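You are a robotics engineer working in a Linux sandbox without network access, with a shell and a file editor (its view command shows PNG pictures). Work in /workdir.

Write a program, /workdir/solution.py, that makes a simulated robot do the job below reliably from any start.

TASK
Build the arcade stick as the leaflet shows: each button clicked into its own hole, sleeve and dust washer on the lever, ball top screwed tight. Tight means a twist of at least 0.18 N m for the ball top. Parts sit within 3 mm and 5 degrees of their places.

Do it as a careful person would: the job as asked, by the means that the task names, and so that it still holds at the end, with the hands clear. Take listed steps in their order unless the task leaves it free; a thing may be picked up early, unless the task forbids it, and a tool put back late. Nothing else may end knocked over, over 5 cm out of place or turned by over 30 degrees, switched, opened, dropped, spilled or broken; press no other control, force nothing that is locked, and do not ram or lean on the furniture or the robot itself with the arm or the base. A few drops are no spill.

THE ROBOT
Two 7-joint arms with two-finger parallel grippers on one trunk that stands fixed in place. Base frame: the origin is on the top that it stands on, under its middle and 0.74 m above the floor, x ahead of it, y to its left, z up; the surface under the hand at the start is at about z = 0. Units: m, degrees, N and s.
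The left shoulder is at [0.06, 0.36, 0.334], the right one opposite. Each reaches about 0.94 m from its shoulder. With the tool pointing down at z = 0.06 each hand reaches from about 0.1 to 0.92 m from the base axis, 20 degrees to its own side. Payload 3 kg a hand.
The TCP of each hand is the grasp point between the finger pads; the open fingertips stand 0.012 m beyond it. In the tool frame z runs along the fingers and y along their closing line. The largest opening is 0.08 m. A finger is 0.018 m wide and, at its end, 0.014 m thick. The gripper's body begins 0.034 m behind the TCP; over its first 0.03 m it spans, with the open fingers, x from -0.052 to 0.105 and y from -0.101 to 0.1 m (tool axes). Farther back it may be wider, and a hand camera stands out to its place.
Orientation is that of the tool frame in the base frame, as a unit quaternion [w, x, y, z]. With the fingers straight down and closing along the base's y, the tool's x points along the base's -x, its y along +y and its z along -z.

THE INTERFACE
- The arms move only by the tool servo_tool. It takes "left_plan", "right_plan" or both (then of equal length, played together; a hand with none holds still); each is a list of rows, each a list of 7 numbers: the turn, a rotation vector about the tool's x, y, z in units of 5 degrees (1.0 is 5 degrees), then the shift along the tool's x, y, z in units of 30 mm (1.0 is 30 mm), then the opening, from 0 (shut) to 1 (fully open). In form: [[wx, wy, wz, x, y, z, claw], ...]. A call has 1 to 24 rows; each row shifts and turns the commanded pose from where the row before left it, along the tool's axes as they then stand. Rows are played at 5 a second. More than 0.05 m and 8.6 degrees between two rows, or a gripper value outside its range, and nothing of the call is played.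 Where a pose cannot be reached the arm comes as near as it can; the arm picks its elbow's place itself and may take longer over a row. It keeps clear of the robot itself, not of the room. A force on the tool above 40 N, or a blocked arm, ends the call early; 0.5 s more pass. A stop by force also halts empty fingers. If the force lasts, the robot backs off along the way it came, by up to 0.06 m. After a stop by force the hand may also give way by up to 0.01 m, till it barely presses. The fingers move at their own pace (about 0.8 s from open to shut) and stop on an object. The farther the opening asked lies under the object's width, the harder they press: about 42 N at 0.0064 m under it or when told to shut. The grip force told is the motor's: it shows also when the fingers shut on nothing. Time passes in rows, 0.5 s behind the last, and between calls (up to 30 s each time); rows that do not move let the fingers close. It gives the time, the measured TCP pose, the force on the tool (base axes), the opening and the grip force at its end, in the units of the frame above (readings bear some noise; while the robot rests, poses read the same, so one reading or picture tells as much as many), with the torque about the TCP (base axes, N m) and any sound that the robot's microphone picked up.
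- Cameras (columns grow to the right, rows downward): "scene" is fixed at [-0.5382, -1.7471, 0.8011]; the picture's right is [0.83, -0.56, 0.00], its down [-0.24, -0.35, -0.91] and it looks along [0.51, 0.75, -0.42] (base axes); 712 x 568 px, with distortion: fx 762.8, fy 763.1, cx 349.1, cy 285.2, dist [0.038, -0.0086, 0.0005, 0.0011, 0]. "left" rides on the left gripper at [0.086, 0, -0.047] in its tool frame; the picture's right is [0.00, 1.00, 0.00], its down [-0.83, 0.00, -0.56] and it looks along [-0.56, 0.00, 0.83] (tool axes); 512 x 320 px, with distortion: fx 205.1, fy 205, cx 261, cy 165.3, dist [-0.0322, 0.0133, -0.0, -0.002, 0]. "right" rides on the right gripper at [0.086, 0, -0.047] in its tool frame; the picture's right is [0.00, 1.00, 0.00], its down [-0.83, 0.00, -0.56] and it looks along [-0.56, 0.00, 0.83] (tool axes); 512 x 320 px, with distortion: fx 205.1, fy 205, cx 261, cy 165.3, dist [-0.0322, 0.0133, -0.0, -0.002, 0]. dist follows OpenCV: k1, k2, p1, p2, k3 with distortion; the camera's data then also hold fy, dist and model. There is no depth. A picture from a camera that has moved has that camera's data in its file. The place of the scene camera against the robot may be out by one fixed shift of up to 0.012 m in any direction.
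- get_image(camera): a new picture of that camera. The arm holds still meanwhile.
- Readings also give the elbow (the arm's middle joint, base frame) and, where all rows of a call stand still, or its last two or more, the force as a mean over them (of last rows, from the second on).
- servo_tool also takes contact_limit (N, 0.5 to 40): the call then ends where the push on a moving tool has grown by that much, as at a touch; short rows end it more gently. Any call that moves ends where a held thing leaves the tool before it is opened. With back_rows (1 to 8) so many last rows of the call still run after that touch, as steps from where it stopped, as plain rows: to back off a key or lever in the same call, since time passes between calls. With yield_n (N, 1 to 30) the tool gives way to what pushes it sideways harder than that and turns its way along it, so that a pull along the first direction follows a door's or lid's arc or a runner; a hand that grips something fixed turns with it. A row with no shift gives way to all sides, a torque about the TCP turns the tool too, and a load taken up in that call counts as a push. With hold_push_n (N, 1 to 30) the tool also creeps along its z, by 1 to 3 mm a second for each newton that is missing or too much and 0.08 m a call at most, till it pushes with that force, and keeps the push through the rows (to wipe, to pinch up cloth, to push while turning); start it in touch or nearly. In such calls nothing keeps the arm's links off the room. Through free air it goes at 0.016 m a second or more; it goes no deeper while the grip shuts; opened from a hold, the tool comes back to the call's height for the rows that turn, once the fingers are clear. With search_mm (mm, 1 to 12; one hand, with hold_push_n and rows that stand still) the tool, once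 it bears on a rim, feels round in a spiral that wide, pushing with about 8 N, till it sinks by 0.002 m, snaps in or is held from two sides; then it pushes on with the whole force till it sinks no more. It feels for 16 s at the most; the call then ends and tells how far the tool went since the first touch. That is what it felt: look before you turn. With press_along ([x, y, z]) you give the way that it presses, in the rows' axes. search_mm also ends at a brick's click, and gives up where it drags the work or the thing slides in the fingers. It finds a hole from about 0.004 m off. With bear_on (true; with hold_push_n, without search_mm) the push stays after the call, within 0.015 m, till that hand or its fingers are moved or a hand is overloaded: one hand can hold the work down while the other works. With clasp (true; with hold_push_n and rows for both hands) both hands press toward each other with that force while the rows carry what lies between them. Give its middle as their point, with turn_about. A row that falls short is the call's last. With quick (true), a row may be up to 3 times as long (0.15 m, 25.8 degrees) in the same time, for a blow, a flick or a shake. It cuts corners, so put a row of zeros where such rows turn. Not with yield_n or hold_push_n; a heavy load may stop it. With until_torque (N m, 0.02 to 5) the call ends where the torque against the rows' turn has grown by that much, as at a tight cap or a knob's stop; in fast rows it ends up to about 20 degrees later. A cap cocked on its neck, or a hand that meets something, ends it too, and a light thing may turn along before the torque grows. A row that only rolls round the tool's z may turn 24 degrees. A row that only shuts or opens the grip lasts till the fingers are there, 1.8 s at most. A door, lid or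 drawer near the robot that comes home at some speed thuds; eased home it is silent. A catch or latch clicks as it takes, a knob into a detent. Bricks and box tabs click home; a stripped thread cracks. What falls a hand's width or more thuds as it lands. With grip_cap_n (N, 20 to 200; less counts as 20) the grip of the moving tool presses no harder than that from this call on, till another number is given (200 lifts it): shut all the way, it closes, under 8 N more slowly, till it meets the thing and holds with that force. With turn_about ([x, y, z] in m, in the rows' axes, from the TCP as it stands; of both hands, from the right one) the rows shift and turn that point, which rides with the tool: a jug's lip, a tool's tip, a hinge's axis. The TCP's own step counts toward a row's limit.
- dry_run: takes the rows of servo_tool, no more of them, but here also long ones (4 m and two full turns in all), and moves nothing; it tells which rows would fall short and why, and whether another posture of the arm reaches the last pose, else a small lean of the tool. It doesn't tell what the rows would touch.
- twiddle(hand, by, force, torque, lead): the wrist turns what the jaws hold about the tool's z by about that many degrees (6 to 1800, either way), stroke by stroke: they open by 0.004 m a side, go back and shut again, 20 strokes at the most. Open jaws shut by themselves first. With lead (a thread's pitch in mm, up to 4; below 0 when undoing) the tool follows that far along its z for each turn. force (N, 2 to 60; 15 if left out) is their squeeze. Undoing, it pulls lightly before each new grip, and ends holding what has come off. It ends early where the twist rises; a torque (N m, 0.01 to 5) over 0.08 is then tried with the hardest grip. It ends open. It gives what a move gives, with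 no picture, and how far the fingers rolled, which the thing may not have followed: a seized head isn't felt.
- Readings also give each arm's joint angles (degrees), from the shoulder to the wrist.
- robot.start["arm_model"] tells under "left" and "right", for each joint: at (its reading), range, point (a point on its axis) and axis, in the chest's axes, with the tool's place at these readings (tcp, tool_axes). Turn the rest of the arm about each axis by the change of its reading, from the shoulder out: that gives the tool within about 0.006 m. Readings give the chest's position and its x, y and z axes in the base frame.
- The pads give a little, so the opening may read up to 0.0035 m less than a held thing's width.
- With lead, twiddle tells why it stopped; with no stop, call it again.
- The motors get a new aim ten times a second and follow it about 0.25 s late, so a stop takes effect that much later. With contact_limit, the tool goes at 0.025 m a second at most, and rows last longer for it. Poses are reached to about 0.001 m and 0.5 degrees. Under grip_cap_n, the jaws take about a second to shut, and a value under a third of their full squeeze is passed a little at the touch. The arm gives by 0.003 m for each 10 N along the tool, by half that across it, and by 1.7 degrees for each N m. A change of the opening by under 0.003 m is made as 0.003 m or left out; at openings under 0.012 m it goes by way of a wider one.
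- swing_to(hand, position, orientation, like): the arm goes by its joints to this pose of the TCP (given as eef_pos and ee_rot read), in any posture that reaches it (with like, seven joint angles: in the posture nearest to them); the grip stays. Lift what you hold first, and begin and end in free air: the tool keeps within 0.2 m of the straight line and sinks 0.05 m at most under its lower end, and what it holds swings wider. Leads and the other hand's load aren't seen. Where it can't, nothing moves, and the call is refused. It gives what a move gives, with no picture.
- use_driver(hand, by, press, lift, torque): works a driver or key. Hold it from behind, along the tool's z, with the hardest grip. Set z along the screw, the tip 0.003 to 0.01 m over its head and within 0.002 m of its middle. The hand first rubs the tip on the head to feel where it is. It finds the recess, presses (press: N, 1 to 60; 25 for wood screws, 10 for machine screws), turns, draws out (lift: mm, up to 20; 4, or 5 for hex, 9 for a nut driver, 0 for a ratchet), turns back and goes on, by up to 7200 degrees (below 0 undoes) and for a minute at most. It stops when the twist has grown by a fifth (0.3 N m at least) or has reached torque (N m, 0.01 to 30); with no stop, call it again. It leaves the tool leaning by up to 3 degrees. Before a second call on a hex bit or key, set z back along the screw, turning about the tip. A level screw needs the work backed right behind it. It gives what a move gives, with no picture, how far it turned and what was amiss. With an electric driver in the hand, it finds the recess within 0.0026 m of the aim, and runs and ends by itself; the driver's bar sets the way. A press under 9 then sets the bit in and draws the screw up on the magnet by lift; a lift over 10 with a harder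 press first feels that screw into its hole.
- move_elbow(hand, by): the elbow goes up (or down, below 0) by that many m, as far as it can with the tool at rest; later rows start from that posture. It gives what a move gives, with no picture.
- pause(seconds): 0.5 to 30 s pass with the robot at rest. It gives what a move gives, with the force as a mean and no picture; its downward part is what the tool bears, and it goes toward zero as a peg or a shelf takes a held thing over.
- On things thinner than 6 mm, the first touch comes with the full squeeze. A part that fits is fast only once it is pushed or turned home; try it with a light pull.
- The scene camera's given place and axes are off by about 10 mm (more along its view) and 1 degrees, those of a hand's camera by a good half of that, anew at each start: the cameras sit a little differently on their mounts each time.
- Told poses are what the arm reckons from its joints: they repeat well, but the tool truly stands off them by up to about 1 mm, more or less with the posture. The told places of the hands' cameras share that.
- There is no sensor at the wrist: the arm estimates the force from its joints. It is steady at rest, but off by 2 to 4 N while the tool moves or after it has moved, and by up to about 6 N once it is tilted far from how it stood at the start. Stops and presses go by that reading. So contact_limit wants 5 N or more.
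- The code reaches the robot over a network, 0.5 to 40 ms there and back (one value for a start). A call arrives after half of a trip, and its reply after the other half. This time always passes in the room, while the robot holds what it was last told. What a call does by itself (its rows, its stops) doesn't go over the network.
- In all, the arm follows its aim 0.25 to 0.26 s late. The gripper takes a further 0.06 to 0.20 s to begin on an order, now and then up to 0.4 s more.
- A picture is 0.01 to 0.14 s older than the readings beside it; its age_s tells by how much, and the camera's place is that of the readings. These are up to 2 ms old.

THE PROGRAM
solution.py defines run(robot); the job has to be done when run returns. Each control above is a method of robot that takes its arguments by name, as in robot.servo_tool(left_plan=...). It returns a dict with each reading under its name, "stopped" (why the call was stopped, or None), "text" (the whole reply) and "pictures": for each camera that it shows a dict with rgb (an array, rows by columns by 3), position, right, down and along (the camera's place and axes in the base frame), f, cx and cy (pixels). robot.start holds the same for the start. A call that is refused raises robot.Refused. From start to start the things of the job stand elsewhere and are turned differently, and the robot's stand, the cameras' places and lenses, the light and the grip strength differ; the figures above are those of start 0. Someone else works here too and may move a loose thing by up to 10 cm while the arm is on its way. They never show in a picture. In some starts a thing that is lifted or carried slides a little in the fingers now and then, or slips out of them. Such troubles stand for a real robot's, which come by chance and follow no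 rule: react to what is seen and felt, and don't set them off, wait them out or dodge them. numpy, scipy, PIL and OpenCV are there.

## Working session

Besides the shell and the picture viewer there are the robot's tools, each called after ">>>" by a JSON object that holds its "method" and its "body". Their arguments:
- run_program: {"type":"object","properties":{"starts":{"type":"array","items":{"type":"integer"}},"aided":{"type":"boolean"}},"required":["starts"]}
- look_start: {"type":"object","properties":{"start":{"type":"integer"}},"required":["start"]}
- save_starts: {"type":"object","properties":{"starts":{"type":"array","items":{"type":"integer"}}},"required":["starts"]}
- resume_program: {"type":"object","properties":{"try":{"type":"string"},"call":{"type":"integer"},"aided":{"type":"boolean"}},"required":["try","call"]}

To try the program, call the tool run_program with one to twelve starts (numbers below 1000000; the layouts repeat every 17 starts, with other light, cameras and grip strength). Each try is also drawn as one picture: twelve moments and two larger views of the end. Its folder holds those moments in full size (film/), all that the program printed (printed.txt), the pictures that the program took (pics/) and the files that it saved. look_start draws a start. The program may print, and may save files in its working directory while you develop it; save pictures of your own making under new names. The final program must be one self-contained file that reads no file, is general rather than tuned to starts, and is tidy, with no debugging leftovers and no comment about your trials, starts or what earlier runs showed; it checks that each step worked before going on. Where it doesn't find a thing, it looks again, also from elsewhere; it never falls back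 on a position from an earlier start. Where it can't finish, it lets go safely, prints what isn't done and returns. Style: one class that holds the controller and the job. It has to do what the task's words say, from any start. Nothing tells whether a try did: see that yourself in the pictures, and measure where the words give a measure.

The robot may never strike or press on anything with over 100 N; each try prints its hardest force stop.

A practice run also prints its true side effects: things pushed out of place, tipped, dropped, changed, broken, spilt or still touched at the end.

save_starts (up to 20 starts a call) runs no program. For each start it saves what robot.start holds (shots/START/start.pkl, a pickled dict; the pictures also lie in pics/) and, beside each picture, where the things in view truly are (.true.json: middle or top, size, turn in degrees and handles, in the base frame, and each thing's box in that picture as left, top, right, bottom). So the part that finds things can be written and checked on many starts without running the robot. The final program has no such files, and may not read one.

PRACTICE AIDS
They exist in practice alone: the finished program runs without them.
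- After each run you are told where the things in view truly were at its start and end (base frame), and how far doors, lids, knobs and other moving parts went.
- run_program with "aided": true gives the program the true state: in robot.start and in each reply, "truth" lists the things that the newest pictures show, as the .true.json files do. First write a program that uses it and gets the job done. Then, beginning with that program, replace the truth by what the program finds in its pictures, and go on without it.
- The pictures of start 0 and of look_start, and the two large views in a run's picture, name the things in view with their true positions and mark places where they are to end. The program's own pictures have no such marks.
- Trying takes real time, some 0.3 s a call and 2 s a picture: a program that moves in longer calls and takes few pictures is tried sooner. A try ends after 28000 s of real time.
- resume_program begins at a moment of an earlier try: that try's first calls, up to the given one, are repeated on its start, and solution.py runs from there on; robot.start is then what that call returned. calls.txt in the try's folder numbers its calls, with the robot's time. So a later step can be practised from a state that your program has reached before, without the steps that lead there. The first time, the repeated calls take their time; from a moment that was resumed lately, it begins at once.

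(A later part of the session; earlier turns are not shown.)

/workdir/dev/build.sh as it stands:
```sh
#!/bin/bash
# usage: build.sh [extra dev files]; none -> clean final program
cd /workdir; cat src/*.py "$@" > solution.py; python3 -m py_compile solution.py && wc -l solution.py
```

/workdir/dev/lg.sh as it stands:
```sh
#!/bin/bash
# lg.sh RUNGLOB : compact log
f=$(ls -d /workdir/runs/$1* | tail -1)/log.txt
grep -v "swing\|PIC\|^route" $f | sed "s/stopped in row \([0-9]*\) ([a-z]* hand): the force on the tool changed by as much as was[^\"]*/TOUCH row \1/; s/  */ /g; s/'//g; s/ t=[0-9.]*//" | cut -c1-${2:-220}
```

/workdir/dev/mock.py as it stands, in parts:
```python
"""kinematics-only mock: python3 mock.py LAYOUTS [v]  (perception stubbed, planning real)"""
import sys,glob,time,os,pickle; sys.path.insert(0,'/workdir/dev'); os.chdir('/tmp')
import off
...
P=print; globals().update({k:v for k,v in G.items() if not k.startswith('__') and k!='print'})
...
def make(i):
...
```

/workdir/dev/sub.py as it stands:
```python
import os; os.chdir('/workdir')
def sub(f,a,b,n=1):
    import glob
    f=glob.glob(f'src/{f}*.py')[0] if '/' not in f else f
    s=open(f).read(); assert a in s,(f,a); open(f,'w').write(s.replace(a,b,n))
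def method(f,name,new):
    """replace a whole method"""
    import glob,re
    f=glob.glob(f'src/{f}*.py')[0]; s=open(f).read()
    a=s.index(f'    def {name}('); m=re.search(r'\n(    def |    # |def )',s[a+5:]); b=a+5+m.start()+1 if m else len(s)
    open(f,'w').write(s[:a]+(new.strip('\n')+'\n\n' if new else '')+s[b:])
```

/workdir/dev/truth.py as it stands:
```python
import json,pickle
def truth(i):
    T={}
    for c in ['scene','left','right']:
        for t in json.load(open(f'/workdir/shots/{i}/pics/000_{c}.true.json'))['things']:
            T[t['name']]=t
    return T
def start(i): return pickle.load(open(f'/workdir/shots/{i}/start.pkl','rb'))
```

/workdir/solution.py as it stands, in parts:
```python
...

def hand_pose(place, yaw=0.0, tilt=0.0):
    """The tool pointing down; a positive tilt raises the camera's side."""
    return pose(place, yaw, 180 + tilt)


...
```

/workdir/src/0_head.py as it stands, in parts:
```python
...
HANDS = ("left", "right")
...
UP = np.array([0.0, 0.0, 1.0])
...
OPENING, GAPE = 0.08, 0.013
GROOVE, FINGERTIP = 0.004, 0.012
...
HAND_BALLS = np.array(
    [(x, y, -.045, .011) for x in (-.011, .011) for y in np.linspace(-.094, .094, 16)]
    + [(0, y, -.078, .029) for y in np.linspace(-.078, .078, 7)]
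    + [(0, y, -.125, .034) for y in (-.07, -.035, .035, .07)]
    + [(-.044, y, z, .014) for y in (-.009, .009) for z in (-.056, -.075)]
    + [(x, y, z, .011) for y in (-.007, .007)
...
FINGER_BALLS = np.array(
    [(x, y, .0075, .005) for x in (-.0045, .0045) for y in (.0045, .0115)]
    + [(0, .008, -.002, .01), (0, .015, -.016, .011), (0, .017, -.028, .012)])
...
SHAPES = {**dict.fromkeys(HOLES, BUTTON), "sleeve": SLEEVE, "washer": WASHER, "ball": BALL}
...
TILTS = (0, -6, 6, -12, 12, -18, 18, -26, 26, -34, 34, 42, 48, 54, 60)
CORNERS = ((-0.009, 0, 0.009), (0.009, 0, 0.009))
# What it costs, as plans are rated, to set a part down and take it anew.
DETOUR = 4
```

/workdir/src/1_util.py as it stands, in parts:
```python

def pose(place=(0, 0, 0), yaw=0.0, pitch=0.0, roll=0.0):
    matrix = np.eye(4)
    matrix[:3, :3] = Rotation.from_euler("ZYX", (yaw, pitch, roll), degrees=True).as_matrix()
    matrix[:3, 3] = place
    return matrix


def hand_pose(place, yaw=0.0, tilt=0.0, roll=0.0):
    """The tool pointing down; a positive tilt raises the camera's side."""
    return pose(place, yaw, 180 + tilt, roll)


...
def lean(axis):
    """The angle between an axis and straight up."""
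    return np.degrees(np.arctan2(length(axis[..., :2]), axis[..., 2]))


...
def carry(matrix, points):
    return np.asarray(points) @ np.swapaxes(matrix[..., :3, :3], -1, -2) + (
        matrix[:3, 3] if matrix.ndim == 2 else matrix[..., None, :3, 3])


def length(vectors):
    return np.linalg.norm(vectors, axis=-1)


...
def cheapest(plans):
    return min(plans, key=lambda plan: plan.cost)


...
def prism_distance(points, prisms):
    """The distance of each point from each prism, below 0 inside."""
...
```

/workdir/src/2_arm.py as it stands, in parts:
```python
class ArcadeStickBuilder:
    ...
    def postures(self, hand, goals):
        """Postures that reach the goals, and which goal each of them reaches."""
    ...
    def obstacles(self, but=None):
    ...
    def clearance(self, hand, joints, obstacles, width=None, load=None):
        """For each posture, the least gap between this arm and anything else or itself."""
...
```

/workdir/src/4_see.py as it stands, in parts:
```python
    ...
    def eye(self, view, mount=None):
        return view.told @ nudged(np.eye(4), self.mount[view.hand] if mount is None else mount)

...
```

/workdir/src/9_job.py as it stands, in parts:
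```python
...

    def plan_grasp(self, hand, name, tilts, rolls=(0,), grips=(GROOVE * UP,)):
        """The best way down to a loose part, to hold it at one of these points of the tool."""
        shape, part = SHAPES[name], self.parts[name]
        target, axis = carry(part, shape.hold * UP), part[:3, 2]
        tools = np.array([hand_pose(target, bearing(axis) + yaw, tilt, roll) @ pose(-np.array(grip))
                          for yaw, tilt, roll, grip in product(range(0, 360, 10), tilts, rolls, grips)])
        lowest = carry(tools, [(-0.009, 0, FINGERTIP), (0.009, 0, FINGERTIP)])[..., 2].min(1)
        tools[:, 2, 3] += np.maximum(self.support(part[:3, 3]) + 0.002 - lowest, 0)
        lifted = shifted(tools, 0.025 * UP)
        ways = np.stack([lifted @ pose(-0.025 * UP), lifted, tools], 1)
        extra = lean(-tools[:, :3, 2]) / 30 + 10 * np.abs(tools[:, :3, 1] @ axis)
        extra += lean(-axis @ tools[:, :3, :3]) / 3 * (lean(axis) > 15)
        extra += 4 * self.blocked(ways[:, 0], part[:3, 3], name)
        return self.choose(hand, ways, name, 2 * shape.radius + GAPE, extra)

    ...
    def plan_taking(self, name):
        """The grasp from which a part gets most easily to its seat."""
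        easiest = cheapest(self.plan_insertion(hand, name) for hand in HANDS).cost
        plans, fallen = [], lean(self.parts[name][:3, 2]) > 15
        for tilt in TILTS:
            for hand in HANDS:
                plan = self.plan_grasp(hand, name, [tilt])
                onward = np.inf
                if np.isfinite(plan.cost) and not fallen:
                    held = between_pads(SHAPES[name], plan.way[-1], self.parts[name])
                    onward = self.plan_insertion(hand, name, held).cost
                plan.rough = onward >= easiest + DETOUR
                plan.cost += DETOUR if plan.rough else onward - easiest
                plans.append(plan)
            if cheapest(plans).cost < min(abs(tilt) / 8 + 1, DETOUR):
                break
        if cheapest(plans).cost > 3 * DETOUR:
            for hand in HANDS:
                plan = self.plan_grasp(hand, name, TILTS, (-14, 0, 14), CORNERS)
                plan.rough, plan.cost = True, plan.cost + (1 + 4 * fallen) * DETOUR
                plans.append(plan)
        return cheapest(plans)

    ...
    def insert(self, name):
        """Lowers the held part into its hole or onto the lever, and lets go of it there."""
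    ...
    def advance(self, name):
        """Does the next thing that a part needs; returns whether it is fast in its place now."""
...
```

```bash
cd /workdir && cat > dev/t_opt.py <<'E'
from mock import *
Z=np.zeros((0,4))
for i,n in eval(sys.argv[1]):
    b=make(i)
    for m in SHAPES:
        if m==n: break
        b.done.append(m)
    top=carry(b.parts[n],SHAPES[n].hold*UP)
    op=2*SHAPES[n].radius+GAPE; O=b.obstacles(n)
    fin=FINGER_BALLS+[0,op/2,0,0]; B=np.concatenate([HAND_BALLS,fin,fin*[1,-1,1,1]])
    for dxm,rm,dz in((.009,14,.009),(.009,24,.009),(.009,34,.009),(.012,14,.009),(.012,24,.009),(.009,14,.014)):
        C=np.array(list(product(range(0,360,10),TILTS,{-rm,0,rm},{-dxm,dxm})))
        W=np.tile(np.eye(4),(len(C),1,1)); W[:,:3,:3]=Rotation.from_euler('ZYX',C[:,:3]+[0,180,0],degrees=True).as_matrix()
        W[:,:3,3]=top-W[:,:3,2]*dz-W[:,:3,0]*C[:,3:]
        c=carry(W,B[:,:3]); S=(prism_distance(c,b.stand).min(2)-B[:,3]); s=S.min(1); ok=s>-.01
        Rr=np.full(S.shape,-1.); Rr[ok]=(np.minimum(prism_distance(c[ok],O).min(2),c[ok][...,2])-B[:,3]); r=Rr.min(1)
        m=np.minimum(s,r); k=np.argsort(-m)[:3]
        P(i,n,dxm,rm,dz,'n',(m>.002).sum())
        for j in k:
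            o=[]
            for h in HANDS:
                q,_=b.postures(h,W[j:j+1]); o.append((b.clearance(h,q,O,op,Z)*1e3).round().tolist() if len(q) else None)
            P('   ',f'{C[j].tolist()} s{s[j]*1e3:.0f}({S[j].argmin()}) r{r[j]*1e3:.0f}({Rr[j].argmin()})',o)
E
cd dev; python3 t_opt.py '[(16,"orange")]'
```

```text
16 orange 0.009 14 0.009 n 0
    [140.0, -12.0, 0.0, -0.009] s2(45) r1(47) [[1.0], [1.0, 1.0]]
    [170.0, -12.0, 0.0, -0.009] s2(45) r1(47) [[1.0], [1.0, 1.0]]
    [180.0, -12.0, 0.0, -0.009] s4(43) r1(47) [[1.0], [1.0, 1.0]]
16 orange 0.009 24 0.009 n 0
    [190.0, -6.0, 24.0, -0.009] s2(43) r5(52) [None, [2.0, 2.0]]
    [170.0, -6.0, -24.0, -0.009] s2(45) r5(47) [[2.0], [2.0, 2.0]]
    [180.0, -12.0, 0.0, -0.009] s4(43) r1(47) [[1.0], [1.0, 1.0]]
16 orange 0.009 34 0.009 n 0
    [210.0, -12.0, 0.0, -0.009] s2(43) r1(47) [[1.0], [1.0, 1.0]]
    [170.0, -12.0, 0.0, -0.009] s2(45) r1(47) [[1.0], [1.0, 1.0]]
    [180.0, -12.0, 0.0, -0.009] s4(43) r1(47) [[1.0], [1.0, 1.0]]
16 orange 0.012 14 0.009 n 0
    [190.0, -6.0, 14.0, -0.012] s1(43) r8(31) [[1.0], [1.0, 1.0]]
    [170.0, -6.0, -14.0, -0.012] s1(45) r8(16) [[1.0], [1.0, 1.0]]
    [160.0, -12.0, 0.0, -0.012] s4(45) r1(47) [[1.0], [1.0, 1.0]]
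16 orange 0.012 24 0.009 n 2
    [190.0, -6.0, 24.0, -0.012] s5(43) r5(52) [None, [5.0, 5.0]]
    [170.0, -6.0, -24.0, -0.012] s4(45) r5(32) [[4.0], [4.0, 4.0]]
    [180.0, -12.0, 0.0, -0.012] s6(43) r1(47) [[1.0], [1.0, 1.0]]
16 orange 0.009 14 0.014 n 13
    [180.0, -12.0, 0.0, -0.009] s5(43) r6(47) [[5.0], [5.0, 5.0]]
    [220.0, -12.0, 0.0, -0.009] s3(43) r6(47) [[3.0], [3.0, 3.0]]
    [170.0, -12.0, 0.0, -0.009] s3(45) r6(47) [[3.0], [3.0, 3.0]]
```

```bash
cd /workdir && python3 - <<'E'
import sys; sys.path.insert(0,'/workdir/dev')
from sub import *
sub('1','def hand_pose(place, yaw=0.0, tilt=0.0, roll=0.0):','def hand_pose(place, yaw=0.0, tilt=0.0):')
sub('1','return pose(place, yaw, 180 + tilt, roll)','return pose(place, yaw, 180 + tilt)')
sub('1','def pose(place=(0, 0, 0), yaw=0.0, pitch=0.0, roll=0.0):','def pose(place=(0, 0, 0), yaw=0.0, pitch=0.0):')
sub('1','from_euler("ZYX", (yaw, pitch, roll)','from_euler("ZY", (yaw, pitch)')
sub('0','CORNERS = ((-0.009, 0, 0.009), (0.009, 0, 0.009))','CORNERS = np.array([(side * x, 0, z) for side in (-1, 1) for x, z in ((0.007, 0.008), (0.011, 0.013))])')
sub('9','tilts, rolls=(0,), grips=(GROOVE * UP,)):','tilts, grips):')
sub('9','''yaw, tilt, roll) @ pose(-np.array(grip))
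                          for yaw, tilt, roll, grip in product(range(0, 360, 10), tilts, rolls, grips)])''','''yaw, tilt) @ pose(-grip)
                          for yaw, tilt, grip in product(range(0, 360, 10), tilts, grips)])
        extra = (length(tools[:, :3, 3] - target) / 0.01) ** 3''')
sub('9','extra = lean(-tools[:, :3, 2]) / 30','extra += lean(-tools[:, :3, 2]) / 30')
sub('9','self.plan_grasp(hand, name, [tilt])','self.plan_grasp(hand, name, [tilt], [GROOVE * UP])')
sub('9','TILTS, (-14, 0, 14), CORNERS)','TILTS, CORNERS)')
sub('9','plan.cost + (1 + 4 * fallen) * DETOUR','plan.cost + (1 + 2 * fallen) * DETOUR')
sub('9','cheapest(plans).cost > 3 * DETOUR','cheapest(plans).cost > 2.5 * DETOUR')
E
cd dev; (timeout 550 python3 mock.py '[0,3,11]' > /tmp/m0.txt 2>&1 &  timeout 550 python3 mock.py '[16,1]'  > /tmp/m1.txt 2>&1; wait); cat /tmp/m0.txt /tmp/m1.txt | cut -c1-200 | head -60; cd ..; dev/build.sh dev/hook.py
```

```text
0 | blue | taR 11.1 t48 r0 | seR 1.0 t48 r0 | taR 0.1 t-0 r0 | inR 2.3 t0 r-0 | hoR 0.6 t-0 r0
3 | sleeve | taRf 13.3 t-6 r0 | seR 0.8 t-6 r0 | taR 0.3 t-0 r0 | inR 1.5 t-0 r0
11 | orange | taR 12.3 t60 r-0 | seR 2.2 t60 r0 | taR 0.3 t-0 r0 | inR 2.6 t-0 r0 | hoR 1.0 t-0 r0
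11 | ball | taL 5.0 t-18 r0 | seL 0.3 t-18 r0 | taL 0.2 t-0 r0 | inL 1.3 t-0 r-0 | hoL 1.2 t-0 r-0
13.397986650466919
16 | orange | taRf 17.0 t-12 r0 | seR 0.7 t-12 r0 | taL 0.5 t-0 r0 | inL 2.3 t0 r0 | hoL 0.4 t-0 r0
1 | blue | taR 6.1 t42 r0 | seR 0.5 t42 r0 | taL 0.7 t-0 r0 | inL 1.8 t0 r-0 | hoL 0.0 t-0 r0
1 | orange | taR 6.8 t48 r0 | seR 0.8 t48 r0 | taL 0.7 t-0 r0 | inL 1.9 t-0 r-0 | hoL 0.0 t-0 r0
1 | white | taL 6.7 t-26 r0 | seL 0.8 t-26 r0 | taL 0.5 t-0 r0 | inL 1.7 t0 r-0 | hoL 0.0 t-0 r0
20.94682002067566
1512 solution.py
```

>>> {"method": "run_program", "body": {"starts": [16,3,4], "aided": true}}

```text
start 16: the program ran to its end; ended at 629 s after 404 calls; force stops 2, the hardest at 40 N; side effects: none; picture: runs/022_start16/film.png
truly, at the start (base frame, m): arcade stick case middle [0.34, -0.33, 0.044], turned -90.0 degrees; shaft sleeve middle [0.136, -0.145, 0.015], turned -57.0 degrees; dust washer middle [0.33, -0.115, 0.023], turned 90.0 degrees; orange arcade button middle [0.193, -0.361, 0.017], turned 45.0 degrees; pink arcade button middle [0.176, -0.258, 0.017], turned -142.0 degrees; white arcade button middle [0.246, -0.591, 0.017], turned -72.0 degrees; teal arcade button middle [0.134, -0.628, 0.017], turned -49.0 degrees; blue arcade button middle [0.388, -0.6, 0.017], turned 4.0 degrees; yellow arcade button middle [0.354, -0.514, 0.017], turned -67.0 degrees; ball top middle [0.451, -0.154, 0.017], turned 91.0 degrees; blue plug middle [0.414, 0.009, 0.006], turned 90.0 degrees; blue plug middle [0.414, 0.064, 0.006], turned 90.0 degrees; green plug middle [0.414, 0.121, 0.006], turned 90.0 degrees; arcade stick leaflet middle [0.605, -0.282, 0.133], turned -95.0 degrees; green plug middle [0.414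, 0.176, 0.006], turned 90.0 degrees; peg block middle [0.33, -0.115, 0.014], turned -90.0 degrees
truly, at the end (base frame, m): arcade stick case middle [0.34, -0.33, 0.044], turned -90.0 degrees; shaft sleeve middle [0.136, -0.145, 0.015], turned -57.0 degrees; dust washer middle [0.33, -0.115, 0.023], turned 90.0 degrees; orange arcade button middle [0.131, -0.342, 0.017], turned -79.0 degrees; pink arcade button middle [0.371, -0.423, 0.045], turned -110.0 degrees; white arcade button middle [0.246, -0.591, 0.017], turned -72.0 degrees; teal arcade button middle [0.374, -0.382, 0.045], turned 53.0 degrees; blue arcade button middle [0.329, -0.417, 0.045], turned -96.0 degrees; yellow arcade button middle [0.36, -0.342, 0.045], turned -15.0 degrees; ball top middle [0.451, -0.154, 0.017], turned 91.0 degrees
real 712 done 4

start 3: the program ran to its end; ended at 1095 s after 652 calls; force stops 1, the hardest at 40 N; side effects: none; picture: runs/022_start3/film.png
truly, at the start (base frame, m): arcade stick case middle [0.351, -0.459, 0.044], turned -94.0 degrees; shaft sleeve middle [0.197, -0.401, 0.015], turned -27.0 degrees; dust washer middle [0.371, -0.25, 0.023], turned 91.0 degrees; orange arcade button middle [0.179, -0.722, 0.017], turned 1.0 degrees; pink arcade button middle [0.203, -0.596, 0.017], turned 30.0 degrees; white arcade button middle [0.208, -0.474, 0.017], turned -98.0 degrees; teal arcade button middle [0.14, -0.632, 0.017], turned -92.0 degrees; blue arcade button middle [0.277, -0.675, 0.017], turned 102.0 degrees; yellow arcade button middle [0.42, -0.662, 0.017], turned -170.0 degrees; ball top middle [0.203, -0.24, 0.017], turned -8.0 degrees; blue plug middle [0.414, -0.091, 0.006], turned 90.0 degrees; blue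 plug middle [0.414, -0.036, 0.006], turned 90.0 degrees; wiring chart middle [0.639, 0.16, 0.14], turned -90.0 degrees; green plug middle [0.414, 0.021, 0.006], turned 90.0 degrees; green plug middle [0.414, 0.076, 0.006], turned 90.0 degrees; arcade stick leaflet middle [0.611, -0.4, 0.133], turned -87.0 degrees
truly, at the end (base frame, m): arcade stick case middle [0.352, -0.458, 0.044], turned -95.0 degrees; shaft sleeve middle [0.367, -0.381, 0.063], turned 171.0 degrees; dust washer middle [0.367, -0.382, 0.053], turned 92.0 degrees; orange arcade button middle [0.341, -0.504, 0.045], turned 60.0 degrees; pink arcade button middle [0.375, -0.554, 0.045], turned 80.0 degrees; white arcade button middle [0.33, -0.463, 0.045], turned -57.0 degrees; teal arcade button middle [0.382, -0.513, 0.045], turned -91.0 degrees; blue arcade button middle [0.334, -0.544, 0.045], turned 98.0 degrees; yellow arcade button middle [0.371, -0.472, 0.045], turned -165.0 degrees; ball top middle [0.367, -0.381, 0.095], turned 166.0 degrees
real 1405 done 9

start 4: the program ran to its end; ended at 1646 s after 1077 calls; force stops 1, the hardest at 40 N; side effects: none; picture: runs/022_start4/film.png
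truly, at the start (base frame, m): arcade stick case middle [0.33, -0.109, 0.044], turned -87.0 degrees; shaft sleeve middle [0.446, -0.096, 0.015], turned -80.0 degrees; dust washer middle [0.268, 0.125, 0.023], turned 113.0 degrees; orange arcade button middle [0.241, -0.341, 0.017], turned -93.0 degrees; pink arcade button middle [0.106, -0.175, 0.017], turned 127.0 degrees; white arcade button middle [0.469, -0.315, 0.017], turned 1.0 degrees; teal arcade button middle [0.199, -0.24, 0.017], turned 31.0 degrees; blue arcade button middle [0.192, -0.179, 0.017], turned -67.0 degrees; yellow arcade button middle [0.441, -0.383, 0.017], turned -80.0 degrees; ball top middle [0.156, 0.165, 0.017], turned -66.0 degrees; gamepad leaflet middle [0.469, -0.66, 0.133], turned -90.0 degrees; arcade stick leaflet middle [0.574, -0.062, 0.133], turned -90.0 degrees; blue plug middle [0.414, 0.209, 0.006], turned 90.0 degrees
truly, at the end (base frame, m): arcade stick case middle [0.33, -0.109, 0.044], turned -87.0 degrees; shaft sleeve middle [0.335, -0.031, 0.063], turned -52.0 degrees; dust washer middle [0.335, -0.031, 0.053], turned 91.0 degrees; orange arcade button middle [0.325, -0.155, 0.045], turned -73.0 degrees; pink arcade button middle [0.366, -0.2, 0.045], turned 155.0 degrees; white arcade button middle [0.309, -0.116, 0.045], turned 128.0 degrees; teal arcade button middle [0.367, -0.159, 0.045], turned -5.0 degrees; blue arcade button middle [0.324, -0.197, 0.045], turned -69.0 degrees; yellow arcade button middle [0.351, -0.12, 0.045], turned -50.0 degrees; ball top middle [0.334, -0.031, 0.095], turned 173.0 degrees
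real 1937 done 9
```

```bash
cd /workdir; for r in runs/022_*; do echo $r; grep "SAY\|=====\|Error\|DRY\|find_bore" $r/log.txt | cut -c1-170; done
```

```text
runs/022_start16
===== pink call 39 pic 15
===== teal call 73 pic 21
===== yellow call 103 pic 27
===== blue call 136 pic 33
===== orange call 172 pic 39
SAY orange: the fingers didn't close on it
SAY orange: no arm can get there
SAY orange: the left arm was held up (out of reach)
SAY orange: no arm can get there
SAY orange: no arm can get there
SAY orange: the left arm was held up (out of reach)
SAY orange: the left arm was held up (out of reach)
SAY orange: the left arm was held up (out of reach)
SAY orange: no arm can get there
SAY orange: no arm can get there
SAY Stopped: gave up on the orange
runs/022_start3
===== pink call 42 pic 15
===== teal call 76 pic 21
===== yellow call 109 pic 27
===== blue call 140 pic 33
SAY blue: it doesn't go down
SAY blue: it can't be found
===== orange call 325 pic 106
===== white call 354 pic 112
===== sleeve call 390 pic 118
===== washer call 449 pic 130
===== ball call 484 pic 137
find_bore [0.0s] 0.14622860889988218 [-0. -0.  1.] 5.286679168827729e-11 TRUE [0.203, -0.24, 0.017] tilt 0 yaw -8.0 z [0.0, 0.034]
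find_bore [0.0s] 0.1090558287064827 [-0. -0.  1.] 7.783994973037416e-11 TRUE [0.351, -0.128, 0.017] tilt 0 yaw 38.0 z [0.0, 0.034]
SAY The ball top is tightened with about 0.36 N m.
runs/022_start4
===== pink call 37 pic 15
===== teal call 71 pic 21
===== yellow call 106 pic 27
===== blue call 141 pic 33
SAY blue: the left arm was held up (out of reach)
===== orange call 182 pic 40
===== white call 216 pic 46
===== sleeve call 247 pic 52
===== washer call 275 pic 58
===== ball call 305 pic 65
find_bore [0.0s] 0.4842986327535243 [ 0.5942  0.6902 -0.4131] 114.39832163245192 TRUE [0.156, 0.165, 0.017] tilt 112 yaw -66.0 z [-0.012, 0.046]
find_bore [0.0s] 0.09530616215831711 [-0. -0.  1.] 1.3882697289868765e-10 TRUE [0.29, 0.256, 0.018] tilt 38 yaw 134.0 z [-0.01, 0.045]
SAY ball: the thread hasn't caught
find_bore [0.0s] 0.12054811884949601 [-0.  0.  1.] 5.491162206203943e-11 TRUE [0.295, 0.254, 0.018] tilt 39 yaw 169.0 z [-0.008, 0.044]
SAY ball: the case isn't where it was
SAY ball: the thread hasn't caught
find_bore [0.0s] 0.5852420660682791 [ 0.3713 -0.1555 -0.9154] 156.26316387306196 TRUE [0.307, 0.222, 0.017] tilt 160 yaw -137.0 z [-0.007, 0.04]
SAY ball: it can't be found
find_bore [0.0s] 0.3752987720506716 [-0.2038 -0.8998 -0.3857] 112.68998167540238 TRUE [0.404, -0.341, 0.016] tilt 111 yaw 147.0 z [-0.013, 0.046]
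find_bore [0.0s] 0.389167668387711 [-0.7872  0.6025 -0.1315] 97.55611483798621 TRUE [0.292, 0.259, 0.017] tilt 93 yaw 57.0 z [-0.009, 0.043]
SAY ball: the left arm was held up (stopped (left hand): the held thing left the tool; the commanded pose is now the measured one)
SAY ball: the left arm was held up (out of reach)
find_bore [0.0s] 0.18802483065247988 [-0. -0.  1.] 1.6418710228836312e-10 TRUE [0.207, -0.431, 0.017] tilt 0 yaw -174.0 z [0.0, 0.034]
find_bore [0.0s] 0.13397888087448664 [-0. -0.  1.] 6.696161024397153e-11 TRUE [0.292, 0.26, 0.017] tilt 0 yaw -176.0 z [0.0, 0.034]
SAY ball: the case isn't where it was
SAY The ball top is tightened with about 0.38 N m.
```

```bash
cd /workdir
dev/lg.sh 022_start16 210 | awk '/===== orange/{f=1} f' | grep -v "^fit_part .* 2 " | head -22; echo; grep -h "force on the tool[^\"]*40\|above" runs/022*/log.txt | sed 's/  */ /g' | cut -c1-330
```

```text
===== orange call 172 pic 39
 #175 servo l n6 [ 0.2611 -0.3229 0.1811] w 0.0 F [ 0.6 -0.4 0.7] T [-0.05, 0.06, -0.12] 
recognise [6.5s] orange (array([ 0.1924, -0.3626, 0.0258]), array([-0., 0., 1.])) TRUE [0.193, -0.361, 0.017] tilt 0 yaw 45.0 z [0.0, 0.033]
plan_taking [1.1s] right rough roll -0 17.2 yaw -188 tilt -12 [ 38. 12. -49. 162. -158. -23. -24.]
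 #181 servo r n2 [ 0.3635 -0.5345 0.5485] w 0.0469 F [-0.2 1.2 -1.9] T [-0.06, -0.07, 0.0] 
fit_part [0.1s] orange 1 [ 0.194 -0.3612 0.0258] d [ 1.6 1.4 -0. ] lean 0 met [0.65] TRUE [0.193, -0.361, 0.017] tilt 0 yaw 45.0 z [0.0, 0.033]
 #191 servo r n14 [ 0.2075 -0.3631 0.0371] w 0.0469 F [-0.4 1. -0.7] T [-0.12, -0.15, 0.11] {contact_limit: 9} 
 #192 servo r n1 [ 0.2072 -0.3632 0.0361] w 0.0469 F [ 0.3 0. -1.8] T [0.0, -0.03, 0.05] 
 #193 servo r n2 [ 0.2071 -0.3634 0.0359] w 0.0 F [ 0.5 0.1 -1.8] T [-0.03, 0.02, 0.04] 
 #194 servo r n2 [ 0.2071 -0.3635 0.0359] w 0.0399 F [ 0.5 0. -1.9] T [-0.01, 0.0, 0.04] 
SAY orange: the fingers didnt close on it
 #195 servo r n9 [ 0.2067 -0.3634 0.0712] w 0.0399 F [ 1.3 -0.3 -0.9] T [0.06, 0.02, -0.07] {contact_limit: 12} 
 #201 servo l n6 [ 0.2408 -0.3081 0.1327] w 0.0 F [ 1.5 -0.2 0.9] T [-0.08, 0.08, -0.02] 
recognise [6.9s] orange (array([ 0.1307, -0.3432, 0.0258]), array([ 0., -0., 1.])) TRUE [0.131, -0.342, 0.017] tilt 0 yaw -79.0 z [0.0, 0.033]
plan_taking [1.2s] left rough roll 0 inf yaw -41 tilt -0 [0. 0. 0. 0. 0. 0. 0.]
 #205 servo l n2 [ 0.2508 -0.3628 0.1411] w 0.0465 F [ 1. -1.1 -1.7] T [0.12, 0.11, -0.06] 
SAY orange: no arm can get there
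 #207 servo l n12 [ 0.1811 -0.2921 0.1319] w 0.0465 F [ 2.1 -0.8 -0.2] T [0.09, 0.14, -0.14] 
 #211 servo l n6 [ 0.0683 -0.1602 0.1391] w 0.0465 F [0.4 0.2 0.3] T [0.06, 0.06, -0.05] 
 #212 servo l n6 [ 0.056 -0.1696 0.1348] w 0.0465 F [ 0.3 -0.7 1.6] T [0.05, 0.21, 0.01] 
 #213 servo l n6 [ 0.0436 -0.183 0.1432] w 0.0465 F [2.5 0.3 0.4] T [-0.02, 0.41, -0.02] 
 #214 servo l n8 [ 0.0425 -0.1811 0.1399] w 0.0465 F [1.7 0.2 1.2] T [0.02, 0.28, -0.1] {left hand out of reach, approached as far as the arm can: "row 1 (row 1: the arm would meet the robots body; short by 0.0

 #72 t=124.9 servo r n5 [ 0.3721 -0.4242 0.0751] w 0.0 F [ 1.1 -0.9 1.7] T [0.12, -0.19, -0.16] {'hold_push_n': 16, 'press_along': [0.0, -0.0, 0.9999999999999999]} {'stopped': 'stopped in row 4 (right hand): the force on the tool passed its limit at 40 N (the readings are from after the stop); the commanded pose is now the measu
 #102 t=163.3 servo r n5 [ 0.3758 -0.3826 0.0738] w 0.0 F [ 0.2 1.5 -1.4] T [-0.18, -0.19, 0.1] {'hold_push_n': 16, 'press_along': [-0.0014163937574645752, -0.0024486807332438415, 0.9999959988876908]} {'stopped': 'stopped in row 3 (right hand): the force on the tool passed its limit at 40 N (the readings are from after the stop)
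 #353 t=638.2 servo r n5 [ 0.3403 -0.5047 0.0736] w 0.0 F [ 3.4 -0.6 -0.2] T [0.24, 0.12, 0.29] {'hold_push_n': 16, 'press_along': [-0.0005178767453346103, 0.0019315402934101684, 0.9999980004758868]} {'stopped': 'stopped in row 3 (right hand): the force on the tool passed its limit at 40 N (the readings are from after the stop);
 #246 t=361.9 servo r n5 [ 0.3074 -0.1158 0.0735] w 0.0012 F [-1. -1.4 6.2] T [-0.09, 0.2, -0.07] {'hold_push_n': 16, 'press_along': [-0.0003158515497716076, 0.00445990384519276, 0.9999900046977924]} {'stopped': 'stopped in row 4 (right hand): the force on the tool passed its limit at 40 N (the readings are from after the stop);
```

```bash
cd /workdir; dev/lg.sh 022_start3 200 | awk '/===== blue/{f=1} f' | sed 's/ T \[[^]]*\]//' | sed -n '12,36p'
```

```text
fit_part [0.2s] blue 2 [ 0.2764 -0.6818 0.0229] d [-0.6 -6.4 6.1] lean 83 met [0.38 0.35] TRUE [0.277, -0.675, 0.017] tilt 0 yaw 102.0 z [0.0, 0.033]
fit_part [0.2s] blue 2 [ 0.2832 -0.6804 0.022 ] d [ 6.2 -4.9 5.2] lean 83 met [0.32 0.28] TRUE [0.277, -0.675, 0.017] tilt 0 yaw 102.0 z [0.0, 0.033]
fit_part [0.2s] blue 2 [ 0.2848 -0.6745 0.022 ] d [6.8 1.5 5.2] lean 83 met [0.15 0.4 ] TRUE [0.277, -0.675, 0.017] tilt 0 yaw 102.0 z [0.0, 0.033]
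fit_part [0.2s] blue 2 [ 0.2829 -0.6708 0.0225] d [4.9 5.2 5.7] lean 83 met [0.32 0.35] TRUE [0.277, -0.675, 0.017] tilt 0 yaw 102.0 z [0.0, 0.033]
fit_part [0.2s] blue 2 [ 0.2796 -0.6686 0.0215] d [1.6 7.4 4.7] lean 83 met [0.25 0.2 ] TRUE [0.277, -0.675, 0.017] tilt 0 yaw 102.0 z [0.0, 0.033]
fit_part [0.2s] blue 2 [ 0.2716 -0.6717 0.0229] d [-6.4 4.3 6.1] lean 83 met [0.38 0.35] TRUE [0.277, -0.675, 0.017] tilt 0 yaw 102.0 z [0.0, 0.033]
fit_part [0.2s] blue 2 [ 0.2714 -0.6742 0.0235] d [-6.6 1.8 6.7] lean 83 met [0.2 0.4] TRUE [0.277, -0.675, 0.017] tilt 0 yaw 102.0 z [0.0, 0.033]
fit_part [0.2s] blue 2 [ 0.2746 -0.6794 0.0233] d [-3.4 -3.4 6.5] lean 83 met [0.18 0.25] TRUE [0.277, -0.675, 0.017] tilt 0 yaw 102.0 z [0.0, 0.033]
fit_part [0.2s] blue 2 [ 0.2765 -0.6821 0.0228] d [-1.5 -6.1 6. ] lean 83 met [0.3 0.38] TRUE [0.277, -0.675, 0.017] tilt 0 yaw 102.0 z [0.0, 0.033]
fit_part [0.2s] blue 2 [ 0.2838 -0.6812 0.0213] d [ 5.8 -5.2 4.5] lean 83 met [0.22 0.2 ] TRUE [0.277, -0.675, 0.017] tilt 0 yaw 102.0 z [0.0, 0.033]
fit_part [0.2s] blue 2 [ 0.2798 -0.6759 0.01 ] d [ 2.8 -0.5 2.8] lean 180 met [0.12 0.25] TRUE [0.277, -0.675, 0.017] tilt 0 yaw 102.0 z [0.0, 0.033]
fit_part [0.1s] blue 2 [ 0.2801 -0.6762 0.0072] d [ 0.3 -0.3 -0. ] lean 180 met [0.25 0.25] TRUE [0.277, -0.675, 0.017] tilt 0 yaw 102.0 z [0.0, 0.033]
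fit_part [0.2s] blue 2 [ 0.2798 -0.6762 0.0088] d [ 1.8 -0.2 1.6] lean 180 met [0.2 0.2] TRUE [0.277, -0.675, 0.017] tilt 0 yaw 102.0 z [0.0, 0.033]
fit_part [0.1s] blue 2 [ 0.28 -0.6763 0.0072] d [ 0.2 -0.1 -0. ] lean 180 met [0.22 0.28] TRUE [0.277, -0.675, 0.017] tilt 0 yaw 102.0 z [0.0, 0.033]
recognise [3.9s] blue (array([ 0.2775, -0.6753, 0.0258]), array([0., 0., 1.])) TRUE [0.277, -0.675, 0.017] tilt 0 yaw 102.0 z [0.0, 0.033]
plan_taking [0.2s] right roll 0 0.4 yaw 46 tilt -0 [ -52. 7. -3. 159. 2. 14. -103.]
 #145 servo r n2 [ 0.2685 -0.6782 0.1533] w 0.0463 F [ 2.1 -1.6 1.9] 
fit_part [0.1s] blue 1 [ 0.2777 -0.6749 0.0258] d [ 0.1 0.3 -0. ] lean 0 met [0.7] TRUE [0.277, -0.675, 0.017] tilt 0 yaw 102.0 z [0.0, 0.033]
 #149 servo r n14 [ 0.2775 -0.6741 0.0298] w 0.0463 F [ 2.7 0. -0.2] {contact_limit: 9} 
 #150 servo r n1 [ 0.2773 -0.675 0.03 ] w 0.0463 F [ 2.2 0. -0.6] 
 #151 servo r n2 [ 0.2773 -0.675 0.03 ] w 0.032 F [ 2.2 0. -0.3] 
 #152 servo r n8 [ 0.2784 -0.675 0.0802] w 0.032 F [ 4.7 -0.4 0.9] 
fit_part [0.0s] blue 1 [ 0.2787 -0.6747 0.0762] d [0.1 0.1 0.2] lean 0 met [0.45] TRUE [0.278, -0.675, 0.067] tilt 0 yaw 102.0 z [0.05, 0.083]
fit_part [0.1s] blue 1 [ 0.2789 -0.6743 0.0756] d [ 0.3 0.4 -0.4] lean 4 met [0.65] TRUE [0.278, -0.675, 0.067] tilt 0 yaw 102.0 z [0.05, 0.083]
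check_hold [0.1s] blue held [-0.8 0. 4.6] slant 4 true [ 0.3 0.3 13.2] 0 w 0.032 grip 32.8
```

```bash
cd /workdir; sed -i 's/grep -v "swing\\|PIC\\|^route"/grep -v "swing\\|PIC\\|^route\\|^fit_part [^ ]* [a-z]* [2-9]"/; s/s\/ t=\[0-9.\]\*\/\//s\/ t=[0-9.]*\/\/; s\/ T \\[[^]]*\\]\/\/; s\/, press_along: \\[[^]]*\\]\/\/; s\/array\/\/g/' dev/lg.sh; dev/lg.sh 022_start3 180 | awk '/===== blue/{f=1} /===== orange/{f=0} f' | sed -n '11,52p'
```

```text
fit_part [0.1s] blue 1 [ 0.2789 -0.6743 0.0756] d [ 0.3 0.4 -0.4] lean 4 met [0.65] TRUE [0.278, -0.675, 0.067] tilt 0 yaw 102.0 z [0.05, 0.083]
check_hold [0.1s] blue held [-0.8 0. 4.6] slant 4 true [ 0.3 0.3 13.2] 0 w 0.032 grip 32.8
fit_case [0.0s] [ 0.3521 -0.4594 0.0526] -94.46 d [-0.4 0.4 -0.2] TRUE [0.351, -0.459, 0.044] tilt 0 yaw -94.0 z [0.0, 0.088]
fit_part [0.0s] blue 1 [ 0.3348 -0.5455 0.0984] d [-0. -0.1 -0.2] lean 0 met [0.66] TRUE [0.333, -0.546, 0.09] tilt 4 yaw 91.0 z [0.072, 0.108]
fit_part [0.1s] blue 1 [ 0.335 -0.5454 0.0981] d [ 0.2 -0. -0.4] lean 1 met [0.38] TRUE [0.333, -0.546, 0.09] tilt 4 yaw 91.0 z [0.072, 0.108]
check_hold [0.1s] blue held [-0.8 0. 4.6] slant 4 true [ 0.5 0.5 13.3] 4 w 0.032 grip 32.9
 #158 servo r n3 [ 0.3342 -0.5457 0.0865] w 0.032 F [ 2.8 -2.7 -0.2] 
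 #159 servo r n10 [ 0.3339 -0.5462 0.0733] w 0.032 F [ 3.7 -1. -0.7] {contact_limit: 8} {stopped: "TOUCH row 10", stopped in row 10 (right hand): "the force on the tool changed by 
 #160 servo r n2 [ 0.3339 -0.5461 0.0733] w 0.04 F [ 3.5 -1. -0.8] 
 #161 servo r n4 [ 0.3339 -0.5459 0.114 ] w 0.04 F [ 2.2 -1.9 0.2] 
 #162 servo r n2 [ 0.3339 -0.5459 0.1139] w 0.0 F [ 2.2 -1.8 0.3] 
fit_case [0.0s] [ 0.3522 -0.4593 0.0527] -94.40 d [0.1 0.1 0.1] TRUE [0.351, -0.459, 0.044] tilt 0 yaw -94.0 z [0.0, 0.088]
 #166 servo r n11 [ 0.3352 -0.5453 0.086 ] w 0.0 F [ 1.7 -0.7 -0.5] {contact_limit: 7} {stopped: "TOUCH row 11", stopped in row 11 (right hand): "the force on the tool changed by a
 #167 servo r n5 [ 0.3352 -0.5454 0.0856] w 0.0 F [-0.4 -0.7 14.4] {hold_push_n: 16} 
 #168 servo r n5 [ 0.3336 -0.5458 0.0833] w 0.0 F [-10.2 -6. 20.3] {hold_push_n: 28} 
 #169 servo r n4 [ 0.3362 -0.5446 0.1104] w 0.0 F [ 2.5 -0.2 0.9] 
 #170 servo r n1 [ 0.334 -0.5451 0.1191] w 0.0 F [ 3.5 -0.9 -0.9] 
SAY blue: it doesnt go down
 #171 servo r n9 [ 0.3345 -0.5448 0.154 ] w 0.0 F [ 1.8 -1.8 -2.4] {contact_limit: 12} 
recognise [7.9s] blue None TRUE [0.333, -0.545, 0.046] tilt 0 yaw 98.0 z [0.029, 0.062]
recognise [7.8s] blue None TRUE [0.333, -0.545, 0.046] tilt 0 yaw 98.0 z [0.029, 0.062]
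recognise [7.6s] blue None TRUE [0.333, -0.545, 0.046] tilt 0 yaw 98.0 z [0.029, 0.062]
recognise [5.6s] blue None TRUE [0.333, -0.545, 0.046] tilt 0 yaw 98.0 z [0.029, 0.062]
recognise [5.6s] blue None TRUE [0.333, -0.545, 0.046] tilt 0 yaw 98.0 z [0.029, 0.062]
recognise [4.1s] blue None TRUE [0.333, -0.545, 0.046] tilt 0 yaw 98.0 z [0.029, 0.062]
recognise [7.3s] blue None TRUE [0.333, -0.545, 0.046] tilt 0 yaw 98.0 z [0.029, 0.062]
recognise [6.2s] blue None TRUE [0.333, -0.545, 0.046] tilt 0 yaw 98.0 z [0.029, 0.062]
recognise [6.1s] blue None TRUE [0.333, -0.545, 0.046] tilt 0 yaw 98.0 z [0.029, 0.062]
SAY blue: it cant be found
recognise [7.6s] blue None TRUE [0.333, -0.545, 0.046] tilt 0 yaw 98.0 z [0.029, 0.062]
recognise [4.0s] blue None TRUE [0.333, -0.545, 0.046] tilt 0 yaw 98.0 z [0.029, 0.062]
recognise [6.1s] blue None TRUE [0.333, -0.545, 0.046] tilt 0 yaw 98.0 z [0.029, 0.062]
recognise [6.2s] blue None TRUE [0.333, -0.545, 0.046] tilt 0 yaw 98.0 z [0.029, 0.062]
recognise [4.1s] blue None TRUE [0.333, -0.545, 0.046] tilt 0 yaw 98.0 z [0.029, 0.062]
recognise [7.6s] blue None TRUE [0.333, -0.545, 0.046] tilt 0 yaw 98.0 z [0.029, 0.062]
recognise [5.8s] blue None TRUE [0.333, -0.545, 0.046] tilt 0 yaw 98.0 z [0.029, 0.062]
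recognise [5.1s] blue None TRUE [0.333, -0.545, 0.046] tilt 0 yaw 98.0 z [0.029, 0.062]
recognise [2.9s] blue (([ 0.3353, -0.5461, 0.054 ]), ([-0., 0., 1.])) TRUE [0.333, -0.545, 0.046] tilt 0 yaw 98.0 z [0.029, 0.062]
 #317 servo r n2 [ 0.3254 -0.5469 0.1838] w 0.0 F [ 1.3 -2.3 -0.9] 
fit_case [0.0s] [ 0.3522 -0.4598 0.053 ] -94.47 d [-0. -0.5 0.3] TRUE [0.351, -0.459, 0.044] tilt 0 yaw -94.0 z [0.0, 0.088]
 #321 servo r n10 [ 0.3348 -0.546 0.0785] w 0.0 F [ 1.9 -2.4 -0.2] {contact_limit: 7} 
 #322 servo r n14 [ 0.335 -0.5453 0.0751] w 0.0 F [ 1.8 -0.3 0.1] {contact_limit: 6} {stopped: "TOUCH row 6", stopped in row 6 (right hand): "the force on the tool changed by as mu
```

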